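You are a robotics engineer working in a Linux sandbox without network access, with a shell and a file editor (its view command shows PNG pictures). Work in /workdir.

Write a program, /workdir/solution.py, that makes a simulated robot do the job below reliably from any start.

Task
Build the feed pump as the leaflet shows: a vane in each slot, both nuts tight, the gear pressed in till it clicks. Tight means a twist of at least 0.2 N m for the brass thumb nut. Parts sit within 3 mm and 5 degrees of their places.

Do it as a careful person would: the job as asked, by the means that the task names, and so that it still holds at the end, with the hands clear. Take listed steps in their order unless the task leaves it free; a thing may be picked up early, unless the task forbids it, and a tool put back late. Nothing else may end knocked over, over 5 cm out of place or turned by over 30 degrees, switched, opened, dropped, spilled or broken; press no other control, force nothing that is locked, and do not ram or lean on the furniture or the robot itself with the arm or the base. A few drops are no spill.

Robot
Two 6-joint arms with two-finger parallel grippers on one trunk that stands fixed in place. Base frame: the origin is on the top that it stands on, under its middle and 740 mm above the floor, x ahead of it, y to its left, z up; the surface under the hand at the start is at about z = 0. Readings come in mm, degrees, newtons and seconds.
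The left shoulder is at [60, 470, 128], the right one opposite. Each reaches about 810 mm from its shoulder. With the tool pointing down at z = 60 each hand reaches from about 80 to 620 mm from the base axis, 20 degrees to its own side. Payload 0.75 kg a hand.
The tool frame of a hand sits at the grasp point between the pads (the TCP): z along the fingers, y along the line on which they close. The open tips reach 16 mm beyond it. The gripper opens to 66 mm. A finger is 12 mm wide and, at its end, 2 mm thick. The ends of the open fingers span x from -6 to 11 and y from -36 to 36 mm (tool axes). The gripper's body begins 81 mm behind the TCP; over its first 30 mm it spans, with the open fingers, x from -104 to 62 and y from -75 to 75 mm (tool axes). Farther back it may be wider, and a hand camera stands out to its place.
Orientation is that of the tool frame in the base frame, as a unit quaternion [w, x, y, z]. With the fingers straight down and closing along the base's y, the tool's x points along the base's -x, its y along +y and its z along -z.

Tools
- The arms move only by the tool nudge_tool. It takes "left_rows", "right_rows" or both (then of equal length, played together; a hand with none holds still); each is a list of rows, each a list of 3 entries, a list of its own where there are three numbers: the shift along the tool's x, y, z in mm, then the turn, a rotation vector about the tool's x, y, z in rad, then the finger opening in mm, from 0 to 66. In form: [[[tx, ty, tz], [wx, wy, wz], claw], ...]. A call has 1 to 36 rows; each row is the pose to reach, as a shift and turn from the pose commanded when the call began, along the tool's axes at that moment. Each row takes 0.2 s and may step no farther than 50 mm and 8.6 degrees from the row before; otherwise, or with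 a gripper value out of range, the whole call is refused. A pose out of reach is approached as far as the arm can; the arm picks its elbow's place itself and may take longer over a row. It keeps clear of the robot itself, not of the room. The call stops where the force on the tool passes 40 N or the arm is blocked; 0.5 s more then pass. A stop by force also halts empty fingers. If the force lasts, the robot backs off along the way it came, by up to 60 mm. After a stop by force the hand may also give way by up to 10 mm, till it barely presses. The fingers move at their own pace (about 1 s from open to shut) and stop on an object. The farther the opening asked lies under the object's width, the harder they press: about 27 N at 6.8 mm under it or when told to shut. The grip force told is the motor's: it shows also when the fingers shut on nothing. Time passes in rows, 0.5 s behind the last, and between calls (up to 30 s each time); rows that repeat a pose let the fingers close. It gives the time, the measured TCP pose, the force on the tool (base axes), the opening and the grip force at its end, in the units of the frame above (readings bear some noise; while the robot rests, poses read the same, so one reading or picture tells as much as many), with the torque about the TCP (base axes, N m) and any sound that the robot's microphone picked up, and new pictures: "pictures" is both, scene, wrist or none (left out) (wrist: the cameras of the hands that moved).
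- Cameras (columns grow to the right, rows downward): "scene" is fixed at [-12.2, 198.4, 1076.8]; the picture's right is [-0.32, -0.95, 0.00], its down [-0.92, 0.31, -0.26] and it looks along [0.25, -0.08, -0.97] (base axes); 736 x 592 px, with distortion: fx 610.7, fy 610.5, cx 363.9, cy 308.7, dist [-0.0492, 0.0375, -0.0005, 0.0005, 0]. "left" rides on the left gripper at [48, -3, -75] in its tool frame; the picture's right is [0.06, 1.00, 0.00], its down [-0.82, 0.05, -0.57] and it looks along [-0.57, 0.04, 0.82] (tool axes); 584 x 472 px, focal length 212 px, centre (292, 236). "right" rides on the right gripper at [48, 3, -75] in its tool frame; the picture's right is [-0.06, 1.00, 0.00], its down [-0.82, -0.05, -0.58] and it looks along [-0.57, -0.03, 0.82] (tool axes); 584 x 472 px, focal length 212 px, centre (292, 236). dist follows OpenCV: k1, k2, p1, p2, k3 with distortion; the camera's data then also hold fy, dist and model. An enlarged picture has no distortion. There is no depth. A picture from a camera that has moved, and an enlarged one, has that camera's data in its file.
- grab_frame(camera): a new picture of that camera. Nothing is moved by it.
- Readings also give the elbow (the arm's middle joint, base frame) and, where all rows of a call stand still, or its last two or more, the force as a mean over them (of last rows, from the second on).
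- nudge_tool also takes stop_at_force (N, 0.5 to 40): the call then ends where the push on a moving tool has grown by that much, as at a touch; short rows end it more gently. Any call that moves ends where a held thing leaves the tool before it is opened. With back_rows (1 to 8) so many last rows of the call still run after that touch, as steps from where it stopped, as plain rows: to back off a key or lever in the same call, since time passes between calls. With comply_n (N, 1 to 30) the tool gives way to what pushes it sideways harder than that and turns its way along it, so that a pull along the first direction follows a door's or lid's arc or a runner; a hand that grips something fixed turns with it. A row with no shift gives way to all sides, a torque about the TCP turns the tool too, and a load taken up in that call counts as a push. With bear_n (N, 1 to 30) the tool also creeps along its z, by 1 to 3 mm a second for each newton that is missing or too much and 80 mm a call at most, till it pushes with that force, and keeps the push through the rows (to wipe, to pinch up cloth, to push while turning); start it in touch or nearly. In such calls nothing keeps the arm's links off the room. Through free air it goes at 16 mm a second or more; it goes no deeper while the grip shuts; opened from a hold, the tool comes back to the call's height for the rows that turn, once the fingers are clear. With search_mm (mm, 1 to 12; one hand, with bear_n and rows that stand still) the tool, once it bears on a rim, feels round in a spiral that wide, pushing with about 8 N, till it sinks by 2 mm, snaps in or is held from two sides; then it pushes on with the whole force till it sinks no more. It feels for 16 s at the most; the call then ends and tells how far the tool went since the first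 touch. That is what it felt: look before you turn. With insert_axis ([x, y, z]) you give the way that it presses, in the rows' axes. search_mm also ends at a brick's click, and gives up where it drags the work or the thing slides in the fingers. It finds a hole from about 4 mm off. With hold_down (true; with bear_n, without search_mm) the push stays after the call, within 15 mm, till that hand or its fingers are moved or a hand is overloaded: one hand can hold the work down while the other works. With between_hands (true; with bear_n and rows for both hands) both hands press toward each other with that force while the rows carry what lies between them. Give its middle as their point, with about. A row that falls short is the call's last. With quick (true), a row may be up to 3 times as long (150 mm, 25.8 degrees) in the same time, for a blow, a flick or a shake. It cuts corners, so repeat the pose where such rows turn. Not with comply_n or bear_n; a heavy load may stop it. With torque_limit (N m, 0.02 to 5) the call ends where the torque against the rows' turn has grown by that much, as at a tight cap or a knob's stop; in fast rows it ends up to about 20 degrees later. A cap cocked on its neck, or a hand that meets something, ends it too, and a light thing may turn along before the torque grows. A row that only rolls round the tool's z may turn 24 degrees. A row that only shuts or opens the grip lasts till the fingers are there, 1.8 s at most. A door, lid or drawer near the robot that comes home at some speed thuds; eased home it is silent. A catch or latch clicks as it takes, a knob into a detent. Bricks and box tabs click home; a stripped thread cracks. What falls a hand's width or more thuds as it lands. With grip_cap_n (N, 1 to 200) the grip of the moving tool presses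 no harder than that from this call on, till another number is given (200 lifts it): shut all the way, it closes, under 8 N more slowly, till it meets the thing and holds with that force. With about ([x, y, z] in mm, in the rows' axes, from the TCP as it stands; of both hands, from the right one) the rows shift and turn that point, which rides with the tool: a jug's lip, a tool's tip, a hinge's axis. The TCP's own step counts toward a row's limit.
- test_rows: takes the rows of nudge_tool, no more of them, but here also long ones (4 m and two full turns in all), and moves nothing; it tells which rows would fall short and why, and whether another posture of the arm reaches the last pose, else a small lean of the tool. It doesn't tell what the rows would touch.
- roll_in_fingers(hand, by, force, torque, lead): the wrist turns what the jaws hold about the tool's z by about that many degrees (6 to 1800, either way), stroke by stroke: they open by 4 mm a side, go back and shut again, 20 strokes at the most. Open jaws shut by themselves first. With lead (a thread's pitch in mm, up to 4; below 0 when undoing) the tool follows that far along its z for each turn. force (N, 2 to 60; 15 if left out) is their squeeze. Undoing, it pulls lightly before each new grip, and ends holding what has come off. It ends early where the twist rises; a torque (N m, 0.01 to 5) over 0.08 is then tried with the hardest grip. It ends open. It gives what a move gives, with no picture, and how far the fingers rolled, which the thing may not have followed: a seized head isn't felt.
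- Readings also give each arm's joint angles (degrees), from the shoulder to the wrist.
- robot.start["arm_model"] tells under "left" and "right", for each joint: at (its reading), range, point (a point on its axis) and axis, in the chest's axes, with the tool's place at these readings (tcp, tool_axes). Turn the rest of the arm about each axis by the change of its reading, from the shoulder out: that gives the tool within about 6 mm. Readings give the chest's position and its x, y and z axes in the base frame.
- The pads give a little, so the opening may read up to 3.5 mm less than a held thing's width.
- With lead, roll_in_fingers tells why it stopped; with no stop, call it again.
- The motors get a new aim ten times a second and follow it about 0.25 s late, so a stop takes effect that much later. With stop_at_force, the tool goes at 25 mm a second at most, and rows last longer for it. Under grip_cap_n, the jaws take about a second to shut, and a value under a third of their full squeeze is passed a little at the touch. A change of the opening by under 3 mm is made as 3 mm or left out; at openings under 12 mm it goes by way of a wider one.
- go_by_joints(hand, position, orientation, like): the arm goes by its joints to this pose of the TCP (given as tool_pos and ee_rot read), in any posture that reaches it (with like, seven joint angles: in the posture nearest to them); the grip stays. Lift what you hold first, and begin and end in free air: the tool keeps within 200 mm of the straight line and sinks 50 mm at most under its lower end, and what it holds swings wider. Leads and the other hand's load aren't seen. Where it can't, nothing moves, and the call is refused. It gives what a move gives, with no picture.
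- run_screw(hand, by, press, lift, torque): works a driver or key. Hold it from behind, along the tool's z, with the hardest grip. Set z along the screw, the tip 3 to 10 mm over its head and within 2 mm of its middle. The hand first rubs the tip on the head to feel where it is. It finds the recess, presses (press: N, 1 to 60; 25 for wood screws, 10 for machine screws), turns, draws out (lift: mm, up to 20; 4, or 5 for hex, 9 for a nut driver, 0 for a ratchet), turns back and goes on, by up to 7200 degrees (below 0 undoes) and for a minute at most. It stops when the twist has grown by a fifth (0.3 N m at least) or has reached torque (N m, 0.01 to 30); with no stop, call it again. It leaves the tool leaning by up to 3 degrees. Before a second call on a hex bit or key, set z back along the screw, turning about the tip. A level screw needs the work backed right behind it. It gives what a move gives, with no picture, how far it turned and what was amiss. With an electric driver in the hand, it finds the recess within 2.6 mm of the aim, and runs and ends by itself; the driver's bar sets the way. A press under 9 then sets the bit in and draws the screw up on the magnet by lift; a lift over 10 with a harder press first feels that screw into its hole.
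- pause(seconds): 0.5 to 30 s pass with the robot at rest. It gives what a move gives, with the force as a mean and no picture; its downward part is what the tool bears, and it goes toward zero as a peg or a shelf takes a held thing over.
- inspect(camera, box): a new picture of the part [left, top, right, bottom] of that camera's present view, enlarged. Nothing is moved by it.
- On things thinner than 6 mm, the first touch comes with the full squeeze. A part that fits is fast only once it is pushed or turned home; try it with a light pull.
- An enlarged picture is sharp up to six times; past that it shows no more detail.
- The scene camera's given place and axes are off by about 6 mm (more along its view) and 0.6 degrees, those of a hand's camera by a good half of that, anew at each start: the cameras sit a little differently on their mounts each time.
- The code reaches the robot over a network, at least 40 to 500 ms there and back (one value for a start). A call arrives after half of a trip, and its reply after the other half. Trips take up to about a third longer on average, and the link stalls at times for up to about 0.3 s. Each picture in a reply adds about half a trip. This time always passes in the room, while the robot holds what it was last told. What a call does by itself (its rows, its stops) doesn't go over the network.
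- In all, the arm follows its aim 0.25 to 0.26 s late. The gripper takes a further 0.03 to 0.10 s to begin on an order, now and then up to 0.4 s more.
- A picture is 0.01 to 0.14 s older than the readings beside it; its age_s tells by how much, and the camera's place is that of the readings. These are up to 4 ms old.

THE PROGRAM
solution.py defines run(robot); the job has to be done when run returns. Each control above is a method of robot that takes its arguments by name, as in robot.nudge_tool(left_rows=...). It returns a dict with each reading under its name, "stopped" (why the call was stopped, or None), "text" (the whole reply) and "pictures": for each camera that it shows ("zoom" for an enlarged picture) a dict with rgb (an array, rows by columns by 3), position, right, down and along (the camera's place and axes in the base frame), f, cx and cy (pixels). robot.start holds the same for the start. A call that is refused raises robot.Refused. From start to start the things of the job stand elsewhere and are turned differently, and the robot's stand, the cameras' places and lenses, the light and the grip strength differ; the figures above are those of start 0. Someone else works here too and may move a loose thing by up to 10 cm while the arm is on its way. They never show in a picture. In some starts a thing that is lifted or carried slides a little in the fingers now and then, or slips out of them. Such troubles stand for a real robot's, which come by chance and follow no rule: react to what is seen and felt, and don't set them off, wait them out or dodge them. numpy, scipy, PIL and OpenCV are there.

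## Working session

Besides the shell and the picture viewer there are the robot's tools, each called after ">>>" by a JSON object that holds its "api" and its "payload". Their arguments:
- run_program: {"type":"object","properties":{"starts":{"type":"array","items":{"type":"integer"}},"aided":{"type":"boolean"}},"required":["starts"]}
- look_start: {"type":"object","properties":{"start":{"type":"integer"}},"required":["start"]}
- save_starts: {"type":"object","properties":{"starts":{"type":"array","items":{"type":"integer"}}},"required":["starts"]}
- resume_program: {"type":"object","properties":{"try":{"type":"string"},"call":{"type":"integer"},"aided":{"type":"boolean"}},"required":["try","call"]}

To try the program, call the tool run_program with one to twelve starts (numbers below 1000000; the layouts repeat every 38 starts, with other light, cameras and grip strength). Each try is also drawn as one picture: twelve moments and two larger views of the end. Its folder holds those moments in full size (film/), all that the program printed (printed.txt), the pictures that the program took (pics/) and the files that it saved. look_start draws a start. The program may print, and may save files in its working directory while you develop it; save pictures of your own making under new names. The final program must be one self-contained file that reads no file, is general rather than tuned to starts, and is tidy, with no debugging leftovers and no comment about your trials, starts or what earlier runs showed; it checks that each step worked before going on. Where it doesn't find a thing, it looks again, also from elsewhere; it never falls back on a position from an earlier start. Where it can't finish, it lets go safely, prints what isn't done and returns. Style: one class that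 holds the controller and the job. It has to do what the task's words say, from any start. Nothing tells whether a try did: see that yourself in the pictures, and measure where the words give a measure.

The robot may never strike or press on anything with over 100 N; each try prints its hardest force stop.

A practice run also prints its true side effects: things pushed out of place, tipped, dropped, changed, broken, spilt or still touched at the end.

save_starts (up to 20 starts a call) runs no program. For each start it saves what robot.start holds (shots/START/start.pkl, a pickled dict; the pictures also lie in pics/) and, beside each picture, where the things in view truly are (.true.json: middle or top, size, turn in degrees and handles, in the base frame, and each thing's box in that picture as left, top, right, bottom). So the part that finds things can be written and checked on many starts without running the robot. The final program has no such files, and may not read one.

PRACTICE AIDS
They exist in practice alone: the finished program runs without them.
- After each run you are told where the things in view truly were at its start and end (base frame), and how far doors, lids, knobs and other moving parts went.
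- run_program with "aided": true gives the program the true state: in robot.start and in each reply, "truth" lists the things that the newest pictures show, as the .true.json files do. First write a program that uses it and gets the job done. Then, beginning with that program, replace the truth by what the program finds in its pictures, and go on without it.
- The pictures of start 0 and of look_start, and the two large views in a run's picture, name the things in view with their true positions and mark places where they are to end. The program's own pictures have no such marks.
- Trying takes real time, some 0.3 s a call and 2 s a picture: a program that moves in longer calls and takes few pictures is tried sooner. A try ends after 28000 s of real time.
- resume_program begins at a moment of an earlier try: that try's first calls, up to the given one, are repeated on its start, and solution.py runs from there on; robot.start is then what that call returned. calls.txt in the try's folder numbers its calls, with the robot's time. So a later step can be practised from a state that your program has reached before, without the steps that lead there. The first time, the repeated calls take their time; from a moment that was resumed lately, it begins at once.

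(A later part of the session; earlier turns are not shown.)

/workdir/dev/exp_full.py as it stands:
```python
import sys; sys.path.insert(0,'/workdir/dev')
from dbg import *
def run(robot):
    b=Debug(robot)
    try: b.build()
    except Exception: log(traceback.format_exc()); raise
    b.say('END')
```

```bash
cd /workdir; time python dev/t_plan.py 2>&1 | cut -c1-230
```

```text
0 8s P:l0+0 L:l0+0 R:r0>(222,52)l0+1 V:l0+1 V:l0+1 V:l1+1 V:l5/-20°+3 C:l0+1 N:l0+0 N:l2/20°+2 G:l2/20°+2
1 12s P:l0+0 L:l0+0 R:l0+1 V:l0+1 V:l3+1 V:r0>(198,16)l0+1 V:l5/35°>(426,136)l1+1 C:l1+0 N:l0+0 N:l1/10°+1 G:l0+0
2 37s P:l0+0 L:l1/10°+1 R:l0+1 V:r2/-20°+4 V:r0>(186,4)l0+1 V:r0>(186,4)l0+1 V:r7>(83,-132)r3/-41°>(138,4)l2/-10°+2 C:l0+0 N:l1/10°+1 N:r1>(162,16)l0+0 G:r0>(162,16)l0+0
3 16s P:l0+0 L:l0+0 R:l0+1 V:l0+1 V:l0+1 V:r0>(174,28)l0+1 V:l1/-10°>(378,124)l1+1 C:l0+1 N:l0+0 N:l3/35°>(378,124)l0+0 G:l1/10°+1
4 11s P:l1+0 L:l0+0 R:l0+1 V:l0+1 V:l2/-20°+3 V:l3/20°+9 V:l3/35°>(414,172)l0+1 C:l1+0 N:l0+0 N:l0+0 G:r0>(210,16)l0+0
5 17s P:l1+0 L:l0+0 R:l0+1 V:l0+1 V:l1/-10°+2 V:r0>(174,-20)l0+1 V:r4/-38°>(138,-68)l1+1 C:l0+0 N:l0+0 N:l2/-20°+2 G:l0+0
6 13s P:l1+0 L:l2+0 R:r0>(198,16)l0+1 V:l0+1 V:l2+1 V:l3+1 V:r1/-10°>(234,-8)l0+1 C:l0+1 N:l0+0 N:r0>(234,-8)l0+0 G:l1/10°+1
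7 6s P:l1+0 L:l0+0 R:r0+2 V:r0+1 V:r0+2 V:l3/-10°+2 V:r3/-20°+3 C:l1+0 N:l0+0 N:r1/10°+1 G:r1/10°+1
8 6s P:l2/20°+2 L:l1/-10°+2 R:r0+1 V:r0+1 V:r0+1 V:r0+1 V:r0+1 C:l2/20°+2 N:r0+0 N:l1/10°+1 G:r0+0
9 6s P:l0+0 L:l0+0 R:r1>(162,28)l0+1 V:l0+1 V:l0+1 V:l0+1 V:l3/-10°+2 C:l1+0 N:l0+0 N:l2/-20°+2 G:l1/10°+1
10 6s P:l2/10°+1 L:l1/10°+1 R:r0+1 V:r0+1 V:r0+1 V:r0+1 V:r2/-10°+2 C:l2/10°+1 N:r0+0 N:r2/20°+2 G:l1/10°+1
11 8s P:l0+0 L:l0+0 R:r2/20°+3 V:r1/-10°+3 V:r2/-20°+3 V:r2/20°+9 V:r2>(198,-20)l0+1 C:l0+2 N:l0+0 N:r2/-20°+2 G:r2/20°+2
12 4s P:l0+0 L:l0+0 R:r1/10°+2 V:l0+1 V:l0+1 V:l1+1 V:r4/-10°+3 C:l1+0 N:l0+0 N:r0+0 G:r1/10°+1
13 12s P:l0+1 L:l0+0 R:r1/-10°>(126,28)l0+1 V:l3/-20°+3 V:l3/-20°+3 V:l5/-20°+3 V:r0>(150,28)l0+1 C:l1+0 N:l0+0 N:l6/20°+2 G:r1/10°>(162,28)l0+0
14 8s P:l1/-10°+2 L:l0+0 R:l0+1 V:l0+1 V:l0+1 V:l0+1 V:r0>(150,28)l0+1 C:l0+0 N:l0+0 N:l2/20°+2 G:l0+0
15 14s P:l0+1 L:l0+0 R:r1/10°>(174,16)l0+1 V:l0+1 V:l0+1 V:l0+1 V:l3/-10°+2 C:l2/20°+3 N:l0+0 N:r0>(210,16)l0+0 G:r0>(210,16)l0+0
16 12s P:l0+0 L:l0+0 R:l3+1 V:l0+1 V:l0+1 V:l0+1 V:l2/20°>(138,208)l0+1 C:l1+0 N:l5/20°+2 N:l6/35°>(138,208)l0+0 G:l0+0
17 6s P:l1+0 L:l0+0 R:l0+1 V:l0+1 V:l0+1 V:r0+1 V:l0+1 C:l0+0 N:l0+0 N:r2/-20°+2 G:l0+0
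18 9s P:l0+1 L:l0+0 R:r1/10°+2 V:l0+1 V:l2/-10°+2 V:l6/-10°+2 V:r5/-20°+9 C:l0+0 N:r0+0 N:l1/10°+1 G:r1/10°+1
19 4s P:l1+0 L:l0+0 R:l0+1 V:l0+1 V:l2/10°+5 V:r2/20°+9 V:- C:l0+0 N:r1/10°+1 N:r2/20°+2 G:r2/20°+2
20 5s P:l1+0 L:l0+0 R:r1/10°+2 V:l2/-10°+2 V:l2/-10°+2 V:r1/-10°+3 V:r2/20°+9 C:l0+0 N:l1+0 N:r1/10°+1 G:r1/10°+2
21 9s P:l0+1 L:l0+0 R:l0+1 V:l0+1 V:l5/-20°+3 V:r0>(162,28)l0+1 V:l2/-20°>(378,340)l0+1 C:l0+1 N:l0+0 N:l0+0 G:l1+0
22 16s P:l1+0 L:l0+0 R:l0+1 V:l0+1 V:l0+1 V:l6/-20°+3 V:r0>(198,16)l0+1 C:r1>(150,28)l0+0 N:l0+0 N:r0>(246,4)l0+0 G:r0>(246,4)l0+0
23 7s P:l0+0 L:l0+0 R:r0>(186,16)l0+1 V:l1+1 V:l6/-20°+3 V:l2/20°+9 V:l11/-10°+2 C:l1+1 N:l0+0 N:l2/20°+2 G:l0+0
24 10s P:l1+0 L:l0+0 R:r0>(174,-68)l1/10°+2 V:l0+1 V:l0+1 V:l1+1 V:r0>(246,16)l0+1 C:l1+0 N:l0+0 N:r2/20°>(210,16)l0+0 G:l3/-20°+2
25 16s P:l0+1 L:l0+0 R:l0+1 V:l0+1 V:l2+1 V:l8+1 V:r0>(162,28)l0+1 C:l1+1 N:r0>(162,28)l0+0 N:r0>(162,28)l0+0 G:l4/20°+2
26 14s P:l0+1 L:l0+0 R:l0+1 V:l0+1 V:l3/-20°+3 V:r0>(138,28)l0+1 V:r0>(138,28)l0+1 C:l0+0 N:l0+0 N:r2/20°+5 G:r0>(138,28)l0+0
27 5s P:l0+0 L:l0+0 R:r0+1 V:r0+1 V:r0+1 V:- V:- C:l1+0 N:l0+0 N:l2/-10°+1 G:l0+0
28 14s P:l1+0 L:l0+0 R:l2/20°+3 V:l0+1 V:l0+1 V:l3/20°>(234,28)l0+1 V:r3/-35°>(234,4)l0+1 C:l0+0 N:l2/-20°+2 N:l8/20°+2 G:l0+0
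29 9s P:l0+0 L:l3/20°+2 R:l0+1 V:l0+1 V:l0+1 V:l5+1 V:l7/-20°+3 C:l0+0 N:l2/20°+2 N:r0>(246,4)l0+0 G:r0>(246,4)l0+0
30 5s P:l0+0 L:l0+0 R:l1+1 V:l0+1 V:l0+1 V:l0+1 V:r3/-20°+8 C:l0+0 N:l0+0 N:r1/10°+1 G:l2/20°+2
31 11s P:l0+1 L:l0+0 R:r0>(186,-44)l0+1 V:l0+1 V:l2/-10°+2 V:l6/-20°+3 V:r0>(186,16)l0+1 C:l0+1 N:r0>(186,16)l0+0 N:r0>(186,16)l0+0 G:l1/10°+1
32 13s P:l0+0 L:l0+0 R:l0+1 V:l0+1 V:l0+1 V:l0+1 V:l3+1 C:l0+0 N:l0+0 N:r0>(138,28)l0+0 G:r0>(150,28)l0+0
33 5s P:l0+1 L:l0+1 R:r0+1 V:r0+1 V:r0+1 V:r0+1 V:r0+1 C:l1/-10°+2 N:l0+0 N:r0+0 G:l1/10°+1
34 17s P:l1+0 L:l0+0 R:l0+1 V:l0+1 V:l0+1 V:l4/20°>(366,256)l0+1 V:r3/-35°>(222,4)l0+1 C:l0+0 N:l0+0 N:r0>(210,16)l0+0 G:l0+0
35 20s P:l0+1 L:l0+0 R:r0>(186,-44)l0+1 V:l0+1 V:l0+1 V:r0>(210,16)l0+1 V:l2/-10°>(198,220)l0+1 C:l0+0 N:l0+0 N:r1/-10°>(210,16)l0+0 G:r0>(210,16)l0+0
36 9s P:l0+0 L:l0+0 R:r0>(222,4)l0+1 V:l0+1 V:l0+1 V:l0+1 V:r0>(210,16)l0+1 C:l5/20°+2 N:l0+0 N:l1/10°+1 G:l0+0
37 10s P:l0+0 L:l0+0 R:l0+1 V:l2+1 V:l3/-20°+3 V:r0>(186,4)l0+1 V:r0>(186,4)l0+1 C:l0+1 N:l0+0 N:l1/10°+1 G:r2/20°+7
real	3m29.811s
user	6m38.551s
sys	0m0.403s
```

```bash
cd /workdir; cp dev/exp_full.py solution.py
```

```text
(no output)
```

>>> {"api": "run_program", "payload": {"starts": [114,115,116,118,119,121,126,127,129,134,136,138]}}

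```text
start 114: the program crashed; ended at 183 s after 86 calls; force stops 0; side effects: vp plate is still touched; picture: runs/039_start114/film.png
truly, at the start (base frame, mm): feed pump block middle [340.0, 167.0, 41.0], turned -131.0 degrees; bronze wear plate middle [391.0, 395.0, 15.0], turned -77.0 degrees; pump liner middle [203.0, 336.0, 10.0], turned -86.0 degrees; pump rotor middle [440.0, -156.0, 20.0], turned 142.0 degrees; pump vane middle [216.0, -57.0, 10.0], turned -131.0 degrees; pump vane middle [224.0, 147.0, 10.0], turned 92.0 degrees; pump vane middle [88.0, 6.0, 10.0], turned -150.0 degrees; pump vane middle [230.0, 193.0, 10.0], turned 45.0 degrees; pump cover middle [135.0, 141.0, 5.0], turned 168.0 degrees; brass thumb nut middle [169.0, -8.0, 8.0], turned -122.0 degrees; brass thumb nut middle [441.0, 9.0, 8.0], turned -14.0 degrees; drive gear middle [199.0, -130.0, 21.0], turned 156.0 degrees; shaft rack middle [370.0, -50.0, 13.0], turned -90.0 degrees; vane rack middle [290.0, -50.0, 6.0], turned -90.0 degrees; leaflet middle [580.0, 159.0, 133.0], turned -88.0 degrees; plate rest middle [391.0, 395.0, 6.0], turned -77.0 degrees
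truly, at the end (base frame, mm): feed pump block middle [340.0, 167.0, 41.0], turned -131.0 degrees; bronze wear plate middle [391.0, 395.0, 15.0], turned -77.0 degrees; pump liner middle [203.0, 336.0, 10.0], turned -86.0 degrees; pump rotor middle [440.0, -156.0, 20.0], turned 142.0 degrees; pump vane middle [216.0, -57.0, 10.0], turned -131.0 degrees; pump vane middle [224.0, 147.0, 10.0], turned 92.0 degrees; pump vane middle [88.0, 6.0, 10.0], turned -150.0 degrees; pump vane middle [230.0, 193.0, 10.0], turned 45.0 degrees; pump cover middle [135.0, 141.0, 5.0], turned 168.0 degrees; brass thumb nut middle [169.0, -8.0, 8.0], turned -122.0 degrees; brass thumb nut middle [441.0, 9.0, 8.0], turned -14.0 degrees; drive gear middle [199.0, -130.0, 21.0], turned 156.0 degrees; plate rest middle [391.0, 395.0, 6.0], turned -77.0 degrees; sooty nozzle middle [275.0, -650.0, 121.0], turned -90.0 degrees; scrap tray middle [275.0, -465.0, 13.0], turned -90.0 degrees; leaflet middle [580.0, 159.0, 133.0], turned -88.0 degrees
Traceback (most recent call last):
  File "solution.py", line 5, in run
    try: b.build()
         ~~~~~~~^^
  File "/workdir/pump.py", line 1849, in build
    self.work()
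    ~~~~~~~~~^^
  File "/workdir/pump.py", line 1834, in work
    self.attempt(step, part)
    ~~~~~~~~~~~~^^^^^^^^^^^^
  File "/workdir/dev/dbg.py", line 109, in attempt
    return super().attempt(wrapped_step,*d)
           ~~~~~~~~~~~~~~~^^^^^^^^^^^^^^^^^
  File "/workdir/pump.py", line 1818, in attempt
    step(*details)
    ~~~~^^^^^^^^^^
  File "/workdir/dev/dbg.py", line 107, in wrapped_step
    try: return step(*d)
                ~~~~^^^^
  File "/workdir/pump.py", line 1721, in fit_part
    self.pick(thing, plan.pick)
    ~~~~~~~~~^^^^^^^^^^^^^^^^^^
  File "/workdir/pump.py", line 1538, in pick
    self.sight_held(arm, GRASP_ERRORS, [0])
    ~~~~~~~~~~~~~~~^^^^^^^^^^^^^^^^^^^^^^^^
  File "/workdir/dev/dbg.py", line 66, in sight_held
    s.say('held',arm.held.kind,arm.grip is not g,draw(view,[f],'held'),'score','/'.join(f'{x[1].score:.2f}' for x in fs),'ref' if a else '','change',d6(difference(g,arm.grip)),'w',s.width(arm)); return ok
                                                                                                                                                                                                          ^^
NameError: name 'ok' is not defined. Did you mean: 'k'?

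start 115: the program crashed; ended at 127 s after 76 calls; force stops 0; side effects: vp plate is still touched; picture: runs/039_start115/film.png
truly, at the start (base frame, mm): feed pump block middle [300.0, 100.0, 41.0], turned -90.0 degrees; bronze wear plate middle [393.0, 257.0, 15.0], turned -91.0 degrees; pump liner middle [248.0, 299.0, 10.0], turned -87.0 degrees; pump rotor middle [437.0, 132.0, 20.0], turned 56.0 degrees; pump vane middle [434.0, -129.0, 10.0], turned -114.0 degrees; pump vane middle [163.0, -78.0, 10.0], turned -10.0 degrees; pump vane middle [215.0, 9.0, 10.0], turned 50.0 degrees; pump cover middle [139.0, 159.0, 5.0], turned 141.0 degrees; brass thumb nut middle [408.0, 3.0, 8.0], turned -41.0 degrees; brass thumb nut middle [233.0, -48.0, 8.0], turned -77.0 degrees; drive gear middle [381.0, 64.0, 21.0], turned -170.0 degrees; shaft rack middle [370.0, -100.0, 13.0], turned -90.0 degrees; vane rack middle [290.0, -100.0, 6.0], turned -90.0 degrees; plate rest middle [393.0, 257.0, 6.0], turned -91.0 degrees; leaflet middle [597.0, 129.0, 133.0], turned -86.0 degrees
truly, at the end (base frame, mm): feed pump block middle [300.0, 100.0, 41.0], turned -90.0 degrees; bronze wear plate middle [393.0, 257.0, 14.0], turned -91.0 degrees; pump liner middle [248.0, 299.0, 10.0], turned -87.0 degrees; pump rotor middle [437.0, 132.0, 20.0], turned 56.0 degrees; pump vane middle [434.0, -129.0, 10.0], turned -114.0 degrees; pump vane middle [163.0, -78.0, 10.0], turned -10.0 degrees; pump vane middle [215.0, 9.0, 10.0], turned 50.0 degrees; pump cover middle [139.0, 159.0, 5.0], turned 141.0 degrees; brass thumb nut middle [408.0, 3.0, 8.0], turned -41.0 degrees; brass thumb nut middle [233.0, -48.0, 8.0], turned -77.0 degrees; drive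 gear middle [381.0, 64.0, 21.0], turned -170.0 degrees; plate rest middle [393.0, 257.0, 6.0], turned -91.0 degrees; leaflet middle [597.0, 129.0, 133.0], turned -86.0 degrees; scrap tray middle [275.0, -515.0, 13.0], turned -90.0 degrees; sooty nozzle middle [275.0, -700.0, 121.0], turned -90.0 degrees; shaft rack middle [370.0, -100.0, 13.0], turned -90.0 degrees
Traceback (most recent call last):
  File "solution.py", line 5, in run
    try: b.build()
         ~~~~~~~^^
  File "/workdir/pump.py", line 1849, in build
    self.work()
    ~~~~~~~~~^^
  File "/workdir/pump.py", line 1834, in work
    self.attempt(step, part)
    ~~~~~~~~~~~~^^^^^^^^^^^^
  File "/workdir/dev/dbg.py", line 109, in attempt
    return super().attempt(wrapped_step,*d)
           ~~~~~~~~~~~~~~~^^^^^^^^^^^^^^^^^
  File "/workdir/pump.py", line 1818, in attempt
    step(*details)
    ~~~~^^^^^^^^^^
  File "/workdir/dev/dbg.py", line 107, in wrapped_step
    try: return step(*d)
                ~~~~^^^^
  File "/workdir/pump.py", line 1721, in fit_part
    self.pick(thing, plan.pick)
    ~~~~~~~~~^^^^^^^^^^^^^^^^^^
  File "/workdir/pump.py", line 1538, in pick
    self.sight_held(arm, GRASP_ERRORS, [0])
    ~~~~~~~~~~~~~~~^^^^^^^^^^^^^^^^^^^^^^^^
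  File "/workdir/dev/dbg.py", line 66, in sight_held
    s.say('held',arm.held.kind,arm.grip is not g,draw(view,[f],'held'),'score','/'.join(f'{x[1].score:.2f}' for x in fs),'ref' if a else '','change',d6(difference(g,arm.grip)),'w',s.width(arm)); return ok
                                                                                                                                                                                                          ^^
NameError: name 'ok' is not defined. Did you mean: 'k'?

start 116: the program crashed; ended at 109 s after 68 calls; force stops 0; side effects: vp plate is still touched; picture: runs/039_start116/film.png
truly, at the start (base frame, mm): feed pump block middle [254.0, 116.0, 41.0], turned -92.0 degrees; bronze wear plate middle [351.0, 233.0, 15.0], turned -86.0 degrees; pump liner middle [282.0, -58.0, 10.0], turned -81.0 degrees; pump rotor middle [192.0, -15.0, 20.0], turned -53.0 degrees; pump vane middle [75.0, -221.0, 10.0], turned -29.0 degrees; pump vane middle [138.0, -181.0, 10.0], turned -154.0 degrees; pump vane middle [127.0, -90.0, 10.0], turned -173.0 degrees; pump vane middle [279.0, -221.0, 3.0], turned 77.0 degrees; pump cover middle [125.0, 189.0, 5.0], turned -83.0 degrees; brass thumb nut middle [196.0, -98.0, 8.0], turned 173.0 degrees; brass thumb nut middle [384.0, -167.0, 8.0], turned -16.0 degrees; drive gear middle [256.0, -369.0, 21.0], turned 164.0 degrees; shaft rack middle [320.0, -200.0, 13.0], turned -90.0 degrees; plate rest middle [351.0, 233.0, 6.0], turned -86.0 degrees; vane rack middle [254.0, -204.0, 6.0], turned -93.0 degrees; leaflet middle [544.0, 77.0, 133.0], turned -98.0 degrees
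truly, at the end (base frame, mm): feed pump block middle [254.0, 116.0, 41.0], turned -92.0 degrees; bronze wear plate middle [351.0, 233.0, 15.0], turned -86.0 degrees; pump liner middle [282.0, -58.0, 10.0], turned -81.0 degrees; pump rotor middle [192.0, -15.0, 20.0], turned -53.0 degrees; pump vane middle [75.0, -221.0, 10.0], turned -29.0 degrees; pump vane middle [138.0, -181.0, 10.0], turned -154.0 degrees; pump vane middle [127.0, -90.0, 10.0], turned -173.0 degrees; pump vane middle [279.0, -221.0, 3.0], turned 77.0 degrees; pump cover middle [125.0, 189.0, 5.0], turned -83.0 degrees; brass thumb nut middle [196.0, -98.0, 8.0], turned 173.0 degrees; brass thumb nut middle [384.0, -167.0, 8.0], turned -16.0 degrees; drive gear middle [256.0, -369.0, 21.0], turned 164.0 degrees; plate rest middle [351.0, 233.0, 6.0], turned -86.0 degrees; leaflet middle [544.0, 77.0, 133.0], turned -98.0 degrees; scrap tray middle [225.0, -615.0, 13.0], turned -90.0 degrees; shaft rack middle [320.0, -200.0, 13.0], turned -90.0 degrees
Traceback (most recent call last):
  File "solution.py", line 5, in run
    try: b.build()
         ~~~~~~~^^
  File "/workdir/pump.py", line 1849, in build
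    self.work()
    ~~~~~~~~~^^
  File "/workdir/pump.py", line 1834, in work
    self.attempt(step, part)
    ~~~~~~~~~~~~^^^^^^^^^^^^
  File "/workdir/dev/dbg.py", line 109, in attempt
    return super().attempt(wrapped_step,*d)
           ~~~~~~~~~~~~~~~^^^^^^^^^^^^^^^^^
  File "/workdir/pump.py", line 1818, in attempt
    step(*details)
    ~~~~^^^^^^^^^^
  File "/workdir/dev/dbg.py", line 107, in wrapped_step
    try: return step(*d)
                ~~~~^^^^
  File "/workdir/pump.py", line 1721, in fit_part
    self.pick(thing, plan.pick)
    ~~~~~~~~~^^^^^^^^^^^^^^^^^^
  File "/workdir/pump.py", line 1538, in pick
    self.sight_held(arm, GRASP_ERRORS, [0])
    ~~~~~~~~~~~~~~~^^^^^^^^^^^^^^^^^^^^^^^^
  File "/workdir/dev/dbg.py", line 66, in sight_held
    s.say('held',arm.held.kind,arm.grip is not g,draw(view,[f],'held'),'score','/'.join(f'{x[1].score:.2f}' for x in fs),'ref' if a else '','change',d6(difference(g,arm.grip)),'w',s.width(arm)); return ok
                                                                                                                                                                                                          ^^
NameError: name 'ok' is not defined. Did you mean: 'k'?

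start 118: the program crashed; ended at 131 s after 68 calls; force stops 0; side effects: vp plate is still touched; picture: runs/039_start118/film.png
truly, at the start (base frame, mm): feed pump block middle [321.0, 263.0, 41.0], turned 170.0 degrees; bronze wear plate middle [380.0, 401.0, 15.0], turned -62.0 degrees; pump liner middle [261.0, 395.0, 10.0], turned 172.0 degrees; pump rotor middle [425.0, 123.0, 20.0], turned -117.0 degrees; pump vane middle [329.0, -97.0, 10.0], turned -70.0 degrees; pump vane middle [227.0, -84.0, 10.0], turned 164.0 degrees; pump vane middle [461.0, -1.0, 10.0], turned -92.0 degrees; pump vane middle [102.0, 224.0, 10.0], turned 34.0 degrees; pump cover middle [203.0, 133.0, 5.0], turned -31.0 degrees; brass thumb nut middle [303.0, 165.0, 8.0], turned -13.0 degrees; brass thumb nut middle [343.0, 115.0, 8.0], turned 43.0 degrees; drive gear middle [402.0, -151.0, 21.0], turned -22.0 degrees; vane rack middle [290.0, 0.0, 6.0], turned -90.0 degrees; shaft rack middle [370.0, 0.0, 13.0], turned -90.0 degrees; plate rest middle [380.0, 401.0, 6.0], turned -62.0 degrees; leaflet middle [615.0, 199.0, 133.0], turned -96.0 degrees
truly, at the end (base frame, mm): feed pump block middle [321.0, 263.0, 41.0], turned 170.0 degrees; bronze wear plate middle [381.0, 402.0, 15.0], turned -62.0 degrees; pump liner middle [261.0, 395.0, 10.0], turned 172.0 degrees; pump rotor middle [425.0, 123.0, 20.0], turned -117.0 degrees; pump vane middle [329.0, -97.0, 10.0], turned -70.0 degrees; pump vane middle [227.0, -84.0, 10.0], turned 164.0 degrees; pump vane middle [461.0, -1.0, 10.0], turned -92.0 degrees; pump vane middle [102.0, 224.0, 10.0], turned 34.0 degrees; pump cover middle [203.0, 133.0, 5.0], turned -31.0 degrees; brass thumb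 nut middle [303.0, 165.0, 8.0], turned -13.0 degrees; brass thumb nut middle [343.0, 115.0, 8.0], turned 43.0 degrees; drive gear middle [402.0, -151.0, 21.0], turned -22.0 degrees; plate rest middle [380.0, 401.0, 6.0], turned -62.0 degrees; sooty nozzle middle [275.0, -600.0, 121.0], turned -90.0 degrees; scrap tray middle [275.0, -415.0, 13.0], turned -90.0 degrees; leaflet middle [615.0, 199.0, 133.0], turned -96.0 degrees
Traceback (most recent call last):
  File "solution.py", line 5, in run
    try: b.build()
         ~~~~~~~^^
  File "/workdir/pump.py", line 1849, in build
    self.work()
    ~~~~~~~~~^^
  File "/workdir/pump.py", line 1834, in work
    self.attempt(step, part)
    ~~~~~~~~~~~~^^^^^^^^^^^^
  File "/workdir/dev/dbg.py", line 109, in attempt
    return super().attempt(wrapped_step,*d)
           ~~~~~~~~~~~~~~~^^^^^^^^^^^^^^^^^
  File "/workdir/pump.py", line 1818, in attempt
    step(*details)
    ~~~~^^^^^^^^^^
  File "/workdir/dev/dbg.py", line 107, in wrapped_step
    try: return step(*d)
                ~~~~^^^^
  File "/workdir/pump.py", line 1721, in fit_part
    self.pick(thing, plan.pick)
    ~~~~~~~~~^^^^^^^^^^^^^^^^^^
  File "/workdir/pump.py", line 1538, in pick
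    self.sight_held(arm, GRASP_ERRORS, [0])
    ~~~~~~~~~~~~~~~^^^^^^^^^^^^^^^^^^^^^^^^
  File "/workdir/dev/dbg.py", line 66, in sight_held
    s.say('held',arm.held.kind,arm.grip is not g,draw(view,[f],'held'),'score','/'.join(f'{x[1].score:.2f}' for x in fs),'ref' if a else '','change',d6(difference(g,arm.grip)),'w',s.width(arm)); return ok
                                                                                                                                                                                                          ^^
NameError: name 'ok' is not defined. Did you mean: 'k'?

start 119: the program crashed; ended at 108 s after 79 calls; force stops 0; side effects: vp plate is still touched; picture: runs/039_start119/film.png
truly, at the start (base frame, mm): feed pump block middle [300.0, 171.0, 41.0], turned -92.0 degrees; bronze wear plate middle [411.0, 383.0, 15.0], turned -110.0 degrees; pump liner middle [121.0, 266.0, 10.0], turned 131.0 degrees; pump rotor middle [407.0, 179.0, 20.0], turned -34.0 degrees; pump vane middle [339.0, -192.0, 10.0], turned -140.0 degrees; pump vane middle [299.0, -105.0, 3.0], turned 80.0 degrees; pump vane middle [446.0, 127.0, 10.0], turned 58.0 degrees; pump vane middle [231.0, 99.0, 10.0], turned -102.0 degrees; pump cover middle [84.0, 155.0, 5.0], turned -164.0 degrees; brass thumb nut middle [79.0, 37.0, 8.0], turned 142.0 degrees; brass thumb nut middle [197.0, 45.0, 8.0], turned -130.0 degrees; drive gear middle [187.0, 147.0, 21.0], turned 77.0 degrees; scrap tray middle [275.0, -465.0, 13.0], turned -90.0 degrees; leaflet middle [569.0, -650.0, 133.0], turned -90.0 degrees; plate rest middle [411.0, 383.0, 6.0], turned -110.0 degrees
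truly, at the end (base frame, mm): feed pump block middle [300.0, 171.0, 41.0], turned -92.0 degrees; bronze wear plate middle [412.0, 383.0, 15.0], turned -110.0 degrees; pump liner middle [121.0, 266.0, 10.0], turned 131.0 degrees; pump rotor middle [407.0, 179.0, 20.0], turned -34.0 degrees; pump vane middle [339.0, -192.0, 10.0], turned -140.0 degrees; pump vane middle [299.0, -105.0, 3.0], turned 80.0 degrees; pump vane middle [446.0, 127.0, 10.0], turned 58.0 degrees; pump vane middle [231.0, 99.0, 10.0], turned -102.0 degrees; pump cover middle [84.0, 155.0, 5.0], turned -164.0 degrees; brass thumb nut middle [79.0, 37.0, 8.0], turned 142.0 degrees; brass thumb nut middle [197.0, 45.0, 8.0], turned -130.0 degrees; drive gear middle [187.0, 147.0, 21.0], turned 77.0 degrees; plate rest middle [411.0, 383.0, 6.0], turned -110.0 degrees; sooty nozzle middle [275.0, -650.0, 121.0], turned -90.0 degrees; scrap tray middle [275.0, -465.0, 13.0], turned -90.0 degrees; leaflet middle [605.0, 91.0, 133.0], turned -92.0 degrees
Traceback (most recent call last):
  File "solution.py", line 5, in run
    try: b.build()
         ~~~~~~~^^
  File "/workdir/pump.py", line 1849, in build
    self.work()
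    ~~~~~~~~~^^
  File "/workdir/pump.py", line 1834, in work
    self.attempt(step, part)
    ~~~~~~~~~~~~^^^^^^^^^^^^
  File "/workdir/dev/dbg.py", line 109, in attempt
    return super().attempt(wrapped_step,*d)
           ~~~~~~~~~~~~~~~^^^^^^^^^^^^^^^^^
  File "/workdir/pump.py", line 1818, in attempt
    step(*details)
    ~~~~^^^^^^^^^^
  File "/workdir/dev/dbg.py", line 107, in wrapped_step
    try: return step(*d)
                ~~~~^^^^
  File "/workdir/pump.py", line 1721, in fit_part
    self.pick(thing, plan.pick)
    ~~~~~~~~~^^^^^^^^^^^^^^^^^^
  File "/workdir/pump.py", line 1538, in pick
    self.sight_held(arm, GRASP_ERRORS, [0])
    ~~~~~~~~~~~~~~~^^^^^^^^^^^^^^^^^^^^^^^^
  File "/workdir/dev/dbg.py", line 66, in sight_held
    s.say('held',arm.held.kind,arm.grip is not g,draw(view,[f],'held'),'score','/'.join(f'{x[1].score:.2f}' for x in fs),'ref' if a else '','change',d6(difference(g,arm.grip)),'w',s.width(arm)); return ok
                                                                                                                                                                                                          ^^
NameError: name 'ok' is not defined. Did you mean: 'k'?

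start 121: the program crashed; ended at 165 s after 90 calls; force stops 0; side effects: vp plate is still touched; picture: runs/039_start121/film.png
truly, at the start (base frame, mm): feed pump block middle [190.0, 48.0, 41.0], turned 177.0 degrees; bronze wear plate middle [372.0, 298.0, 15.0], turned -117.0 degrees; pump liner middle [260.0, 158.0, 10.0], turned 1.0 degrees; pump rotor middle [159.0, -123.0, 20.0], turned 41.0 degrees; pump vane middle [422.0, -134.0, 10.0], turned 67.0 degrees; pump vane middle [432.0, 22.0, 10.0], turned -62.0 degrees; pump vane middle [114.0, -199.0, 10.0], turned -37.0 degrees; pump vane middle [315.0, -26.0, 10.0], turned -92.0 degrees; pump cover middle [247.0, 336.0, 5.0], turned 43.0 degrees; brass thumb nut middle [118.0, 173.0, 8.0], turned 58.0 degrees; brass thumb nut middle [433.0, -259.0, 8.0], turned -14.0 degrees; drive gear middle [227.0, -139.0, 21.0], turned 71.0 degrees; shaft rack middle [370.0, -150.0, 13.0], turned -90.0 degrees; vane rack middle [290.0, -150.0, 6.0], turned -90.0 degrees; plate rest middle [372.0, 298.0, 6.0], turned -117.0 degrees; leaflet middle [589.0, 42.0, 133.0], turned -95.0 degrees
truly, at the end (base frame, mm): feed pump block middle [190.0, 48.0, 41.0], turned 177.0 degrees; bronze wear plate middle [372.0, 298.0, 15.0], turned -117.0 degrees; pump liner middle [260.0, 158.0, 10.0], turned 1.0 degrees; pump rotor middle [159.0, -123.0, 20.0], turned 41.0 degrees; pump vane middle [422.0, -134.0, 10.0], turned 67.0 degrees; pump vane middle [432.0, 22.0, 10.0], turned -62.0 degrees; pump vane middle [114.0, -199.0, 10.0], turned -37.0 degrees; pump vane middle [315.0, -26.0, 10.0], turned -92.0 degrees; pump cover middle [247.0, 336.0, 5.0], turned 43.0 degrees; brass thumb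 nut middle [118.0, 173.0, 8.0], turned 58.0 degrees; brass thumb nut middle [433.0, -259.0, 8.0], turned -14.0 degrees; drive gear middle [227.0, -139.0, 21.0], turned 71.0 degrees; plate rest middle [372.0, 298.0, 6.0], turned -117.0 degrees; scrap tray middle [275.0, -565.0, 13.0], turned -90.0 degrees; leaflet middle [589.0, 42.0, 133.0], turned -95.0 degrees; vane rack middle [290.0, -150.0, 6.0], turned -90.0 degrees
Traceback (most recent call last):
  File "solution.py", line 5, in run
    try: b.build()
         ~~~~~~~^^
  File "/workdir/pump.py", line 1849, in build
    self.work()
    ~~~~~~~~~^^
  File "/workdir/pump.py", line 1834, in work
    self.attempt(step, part)
    ~~~~~~~~~~~~^^^^^^^^^^^^
  File "/workdir/dev/dbg.py", line 109, in attempt
    return super().attempt(wrapped_step,*d)
           ~~~~~~~~~~~~~~~^^^^^^^^^^^^^^^^^
  File "/workdir/pump.py", line 1818, in attempt
    step(*details)
    ~~~~^^^^^^^^^^
  File "/workdir/dev/dbg.py", line 107, in wrapped_step
    try: return step(*d)
                ~~~~^^^^
  File "/workdir/pump.py", line 1721, in fit_part
    self.pick(thing, plan.pick)
    ~~~~~~~~~^^^^^^^^^^^^^^^^^^
  File "/workdir/pump.py", line 1538, in pick
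    self.sight_held(arm, GRASP_ERRORS, [0])
    ~~~~~~~~~~~~~~~^^^^^^^^^^^^^^^^^^^^^^^^
  File "/workdir/dev/dbg.py", line 66, in sight_held
    s.say('held',arm.held.kind,arm.grip is not g,draw(view,[f],'held'),'score','/'.join(f'{x[1].score:.2f}' for x in fs),'ref' if a else '','change',d6(difference(g,arm.grip)),'w',s.width(arm)); return ok
                                                                                                                                                                                                          ^^
NameError: name 'ok' is not defined. Did you mean: 'k'?

start 126: the program crashed; ended at 238 s after 122 calls; force stops 0; side effects: vp plate is still touched; picture: runs/039_start126/film.png
truly, at the start (base frame, mm): feed pump block middle [301.0, 25.0, 41.0], turned -84.0 degrees; bronze wear plate middle [402.0, 268.0, 15.0], turned -69.0 degrees; pump liner middle [117.0, 131.0, 10.0], turned -180.0 degrees; pump rotor middle [194.0, -187.0, 20.0], turned 172.0 degrees; pump vane middle [400.0, -36.0, 10.0], turned -33.0 degrees; pump vane middle [421.0, 57.0, 10.0], turned -145.0 degrees; pump vane middle [347.0, 130.0, 10.0], turned -1.0 degrees; pump vane middle [221.0, 20.0, 10.0], turned 42.0 degrees; pump cover middle [266.0, 314.0, 5.0], turned 74.0 degrees; brass thumb nut middle [292.0, 226.0, 8.0], turned 108.0 degrees; brass thumb nut middle [366.0, -287.0, 8.0], turned -112.0 degrees; drive gear middle [442.0, -263.0, 21.0], turned 179.0 degrees; shaft rack middle [370.0, -150.0, 13.0], turned -90.0 degrees; vane rack middle [290.0, -150.0, 6.0], turned -90.0 degrees; plate rest middle [402.0, 268.0, 6.0], turned -69.0 degrees; leaflet middle [588.0, 47.0, 133.0], turned -85.0 degrees
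truly, at the end (base frame, mm): feed pump block middle [301.0, 25.0, 41.0], turned -84.0 degrees; bronze wear plate middle [402.0, 268.0, 15.0], turned -69.0 degrees; pump liner middle [117.0, 131.0, 10.0], turned -180.0 degrees; pump rotor middle [194.0, -187.0, 20.0], turned 172.0 degrees; pump vane middle [400.0, -36.0, 10.0], turned -33.0 degrees; pump vane middle [421.0, 57.0, 10.0], turned -145.0 degrees; pump vane middle [347.0, 130.0, 10.0], turned -1.0 degrees; pump vane middle [221.0, 20.0, 10.0], turned 42.0 degrees; pump cover middle [266.0, 314.0, 5.0], turned 74.0 degrees; brass thumb nut middle [292.0, 226.0, 8.0], turned 108.0 degrees; brass thumb nut middle [366.0, -287.0, 8.0], turned -112.0 degrees; drive gear middle [442.0, -263.0, 21.0], turned 179.0 degrees; plate rest middle [402.0, 268.0, 6.0], turned -69.0 degrees; leaflet middle [588.0, 47.0, 133.0], turned -85.0 degrees; scrap tray middle [275.0, -565.0, 13.0], turned -90.0 degrees; vane rack middle [290.0, -150.0, 6.0], turned -90.0 degrees
Traceback (most recent call last):
  File "solution.py", line 5, in run
    try: b.build()
         ~~~~~~~^^
  File "/workdir/pump.py", line 1849, in build
    self.work()
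    ~~~~~~~~~^^
  File "/workdir/pump.py", line 1834, in work
    self.attempt(step, part)
    ~~~~~~~~~~~~^^^^^^^^^^^^
  File "/workdir/dev/dbg.py", line 109, in attempt
    return super().attempt(wrapped_step,*d)
           ~~~~~~~~~~~~~~~^^^^^^^^^^^^^^^^^
  File "/workdir/pump.py", line 1818, in attempt
    step(*details)
    ~~~~^^^^^^^^^^
  File "/workdir/dev/dbg.py", line 107, in wrapped_step
    try: return step(*d)
                ~~~~^^^^
  File "/workdir/pump.py", line 1721, in fit_part
    self.pick(thing, plan.pick)
    ~~~~~~~~~^^^^^^^^^^^^^^^^^^
  File "/workdir/pump.py", line 1538, in pick
    self.sight_held(arm, GRASP_ERRORS, [0])
    ~~~~~~~~~~~~~~~^^^^^^^^^^^^^^^^^^^^^^^^
  File "/workdir/dev/dbg.py", line 66, in sight_held
    s.say('held',arm.held.kind,arm.grip is not g,draw(view,[f],'held'),'score','/'.join(f'{x[1].score:.2f}' for x in fs),'ref' if a else '','change',d6(difference(g,arm.grip)),'w',s.width(arm)); return ok
                                                                                                                                                                                                          ^^
NameError: name 'ok' is not defined. Did you mean: 'k'?

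start 127: the program crashed; ended at 111 s after 64 calls; force stops 0; side effects: vp plate is still touched; picture: runs/039_start127/film.png
truly, at the start (base frame, mm): feed pump block middle [167.0, 220.0, 41.0], turned 164.0 degrees; bronze wear plate middle [428.0, 87.0, 15.0], turned -84.0 degrees; pump liner middle [186.0, -51.0, 10.0], turned -23.0 degrees; pump rotor middle [197.0, -275.0, 20.0], turned -104.0 degrees; pump vane middle [272.0, -351.0, 10.0], turned 92.0 degrees; pump vane middle [276.0, -85.0, 10.0], turned -108.0 degrees; pump vane middle [327.0, -77.0, 10.0], turned 77.0 degrees; pump vane middle [380.0, -75.0, 10.0], turned 101.0 degrees; pump cover middle [238.0, 83.0, 5.0], turned -135.0 degrees; brass thumb nut middle [275.0, -25.0, 8.0], turned 112.0 degrees; brass thumb nut middle [319.0, -120.0, 8.0], turned -142.0 degrees; drive gear middle [88.0, -75.0, 21.0], turned -53.0 degrees; plate rest middle [428.0, 87.0, 6.0], turned -84.0 degrees; shaft rack middle [370.0, -250.0, 13.0], turned -90.0 degrees; vane rack middle [290.0, -250.0, 6.0], turned -90.0 degrees; leaflet middle [622.0, -55.0, 133.0], turned -91.0 degrees
truly, at the end (base frame, mm): feed pump block middle [167.0, 220.0, 41.0], turned 164.0 degrees; bronze wear plate middle [428.0, 86.0, 14.0], turned -84.0 degrees; pump liner middle [186.0, -51.0, 10.0], turned -23.0 degrees; pump rotor middle [197.0, -275.0, 20.0], turned -104.0 degrees; pump vane middle [272.0, -351.0, 10.0], turned 92.0 degrees; pump vane middle [276.0, -85.0, 10.0], turned -108.0 degrees; pump vane middle [327.0, -77.0, 10.0], turned 77.0 degrees; pump vane middle [380.0, -75.0, 10.0], turned 101.0 degrees; pump cover middle [238.0, 83.0, 5.0], turned -135.0 degrees; brass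 thumb nut middle [275.0, -25.0, 8.0], turned 112.0 degrees; brass thumb nut middle [319.0, -120.0, 8.0], turned -142.0 degrees; drive gear middle [88.0, -75.0, 21.0], turned -53.0 degrees; plate rest middle [428.0, 86.0, 6.0], turned -84.0 degrees; leaflet middle [622.0, -55.0, 133.0], turned -91.0 degrees; shaft rack middle [370.0, -250.0, 13.0], turned -90.0 degrees; vane rack middle [290.0, -250.0, 6.0], turned -90.0 degrees
Traceback (most recent call last):
  File "solution.py", line 5, in run
    try: b.build()
         ~~~~~~~^^
  File "/workdir/pump.py", line 1849, in build
    self.work()
    ~~~~~~~~~^^
  File "/workdir/pump.py", line 1834, in work
    self.attempt(step, part)
    ~~~~~~~~~~~~^^^^^^^^^^^^
  File "/workdir/dev/dbg.py", line 109, in attempt
    return super().attempt(wrapped_step,*d)
           ~~~~~~~~~~~~~~~^^^^^^^^^^^^^^^^^
  File "/workdir/pump.py", line 1818, in attempt
    step(*details)
    ~~~~^^^^^^^^^^
  File "/workdir/dev/dbg.py", line 107, in wrapped_step
    try: return step(*d)
                ~~~~^^^^
  File "/workdir/pump.py", line 1721, in fit_part
    self.pick(thing, plan.pick)
    ~~~~~~~~~^^^^^^^^^^^^^^^^^^
  File "/workdir/pump.py", line 1538, in pick
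    self.sight_held(arm, GRASP_ERRORS, [0])
    ~~~~~~~~~~~~~~~^^^^^^^^^^^^^^^^^^^^^^^^
  File "/workdir/dev/dbg.py", line 66, in sight_held
    s.say('held',arm.held.kind,arm.grip is not g,draw(view,[f],'held'),'score','/'.join(f'{x[1].score:.2f}' for x in fs),'ref' if a else '','change',d6(difference(g,arm.grip)),'w',s.width(arm)); return ok
                                                                                                                                                                                                          ^^
NameError: name 'ok' is not defined. Did you mean: 'k'?

start 129: the program crashed; ended at 103 s after 61 calls; force stops 0; side effects: vp plate is still touched; picture: runs/039_start129/film.png
truly, at the start (base frame, mm): feed pump block middle [228.0, 163.0, 41.0], turned -179.0 degrees; bronze wear plate middle [389.0, 231.0, 15.0], turned -66.0 degrees; pump liner middle [242.0, 282.0, 10.0], turned 142.0 degrees; pump rotor middle [96.0, -67.0, 20.0], turned 57.0 degrees; pump vane middle [155.0, -40.0, 10.0], turned 119.0 degrees; pump vane middle [345.0, 51.0, 10.0], turned 96.0 degrees; pump vane middle [334.0, -46.0, 10.0], turned 91.0 degrees; pump vane middle [241.0, -6.0, 10.0], turned 89.0 degrees; pump cover middle [96.0, 84.0, 5.0], turned -83.0 degrees; brass thumb nut middle [224.0, 35.0, 8.0], turned -35.0 degrees; brass thumb nut middle [338.0, -259.0, 8.0], turned -105.0 degrees; drive gear middle [444.0, -118.0, 21.0], turned -109.0 degrees; vane rack middle [290.0, -150.0, 6.0], turned -90.0 degrees; shaft rack middle [370.0, -150.0, 13.0], turned -90.0 degrees; plate rest middle [389.0, 231.0, 6.0], turned -66.0 degrees; leaflet middle [606.0, 9.0, 133.0], turned -93.0 degrees
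truly, at the end (base frame, mm): feed pump block middle [228.0, 163.0, 41.0], turned -179.0 degrees; bronze wear plate middle [389.0, 231.0, 15.0], turned -66.0 degrees; pump liner middle [242.0, 282.0, 10.0], turned 142.0 degrees; pump rotor middle [96.0, -67.0, 20.0], turned 57.0 degrees; pump vane middle [155.0, -40.0, 10.0], turned 119.0 degrees; pump vane middle [345.0, 51.0, 10.0], turned 96.0 degrees; pump vane middle [334.0, -46.0, 10.0], turned 91.0 degrees; pump vane middle [241.0, -6.0, 10.0], turned 89.0 degrees; pump cover middle [96.0, 84.0, 5.0], turned -83.0 degrees; brass thumb nut middle [224.0, 35.0, 8.0], turned -35.0 degrees; brass thumb nut middle [338.0, -259.0, 8.0], turned -105.0 degrees; drive gear middle [444.0, -118.0, 21.0], turned -109.0 degrees; plate rest middle [389.0, 231.0, 6.0], turned -66.0 degrees; leaflet middle [606.0, 9.0, 133.0], turned -93.0 degrees; scrap tray middle [275.0, -565.0, 13.0], turned -90.0 degrees; shaft rack middle [370.0, -150.0, 13.0], turned -90.0 degrees
Traceback (most recent call last):
  File "solution.py", line 5, in run
    try: b.build()
         ~~~~~~~^^
  File "/workdir/pump.py", line 1849, in build
    self.work()
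    ~~~~~~~~~^^
  File "/workdir/pump.py", line 1834, in work
    self.attempt(step, part)
    ~~~~~~~~~~~~^^^^^^^^^^^^
  File "/workdir/dev/dbg.py", line 109, in attempt
    return super().attempt(wrapped_step,*d)
           ~~~~~~~~~~~~~~~^^^^^^^^^^^^^^^^^
  File "/workdir/pump.py", line 1818, in attempt
    step(*details)
    ~~~~^^^^^^^^^^
  File "/workdir/dev/dbg.py", line 107, in wrapped_step
    try: return step(*d)
                ~~~~^^^^
  File "/workdir/pump.py", line 1721, in fit_part
    self.pick(thing, plan.pick)
    ~~~~~~~~~^^^^^^^^^^^^^^^^^^
  File "/workdir/pump.py", line 1538, in pick
    self.sight_held(arm, GRASP_ERRORS, [0])
    ~~~~~~~~~~~~~~~^^^^^^^^^^^^^^^^^^^^^^^^
  File "/workdir/dev/dbg.py", line 66, in sight_held
    s.say('held',arm.held.kind,arm.grip is not g,draw(view,[f],'held'),'score','/'.join(f'{x[1].score:.2f}' for x in fs),'ref' if a else '','change',d6(difference(g,arm.grip)),'w',s.width(arm)); return ok
                                                                                                                                                                                                          ^^
NameError: name 'ok' is not defined. Did you mean: 'k'?

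start 134: the program crashed; ended at 117 s after 69 calls; force stops 0; side effects: vp plate is still touched; picture: runs/039_start134/film.png
truly, at the start (base frame, mm): feed pump block middle [196.0, 80.0, 41.0], turned 55.0 degrees; bronze wear plate middle [300.0, 260.0, 15.0], turned -98.0 degrees; pump liner middle [346.0, 96.0, 10.0], turned -177.0 degrees; pump rotor middle [490.0, -134.0, 20.0], turned 55.0 degrees; pump vane middle [167.0, -112.0, 10.0], turned 109.0 degrees; pump vane middle [363.0, -2.0, 10.0], turned -88.0 degrees; pump vane middle [305.0, -36.0, 10.0], turned 50.0 degrees; pump vane middle [99.0, -80.0, 10.0], turned -92.0 degrees; pump cover middle [60.0, 256.0, 5.0], turned 87.0 degrees; brass thumb nut middle [228.0, -51.0, 8.0], turned -166.0 degrees; brass thumb nut middle [425.0, -310.0, 8.0], turned -166.0 degrees; drive gear middle [27.0, -178.0, 21.0], turned 12.0 degrees; shaft rack middle [370.0, -150.0, 13.0], turned -90.0 degrees; vane rack middle [290.0, -150.0, 6.0], turned -90.0 degrees; plate rest middle [300.0, 260.0, 6.0], turned -98.0 degrees; leaflet middle [589.0, 148.0, 133.0], turned -80.0 degrees
truly, at the end (base frame, mm): feed pump block middle [196.0, 80.0, 41.0], turned 55.0 degrees; bronze wear plate middle [300.0, 260.0, 15.0], turned -98.0 degrees; pump liner middle [346.0, 96.0, 10.0], turned -177.0 degrees; pump rotor middle [490.0, -134.0, 20.0], turned 55.0 degrees; pump vane middle [167.0, -112.0, 10.0], turned 109.0 degrees; pump vane middle [363.0, -2.0, 10.0], turned -88.0 degrees; pump vane middle [305.0, -36.0, 10.0], turned 50.0 degrees; pump vane middle [99.0, -80.0, 10.0], turned -92.0 degrees; pump cover middle [60.0, 256.0, 5.0], turned 87.0 degrees; brass thumb nut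 middle [228.0, -51.0, 8.0], turned -166.0 degrees; brass thumb nut middle [425.0, -310.0, 8.0], turned -166.0 degrees; drive gear middle [27.0, -178.0, 21.0], turned 12.0 degrees; plate rest middle [301.0, 260.0, 6.0], turned -98.0 degrees; scrap tray middle [275.0, -565.0, 13.0], turned -90.0 degrees; leaflet middle [589.0, 148.0, 133.0], turned -80.0 degrees; vane rack middle [290.0, -150.0, 6.0], turned -90.0 degrees
Traceback (most recent call last):
  File "solution.py", line 5, in run
    try: b.build()
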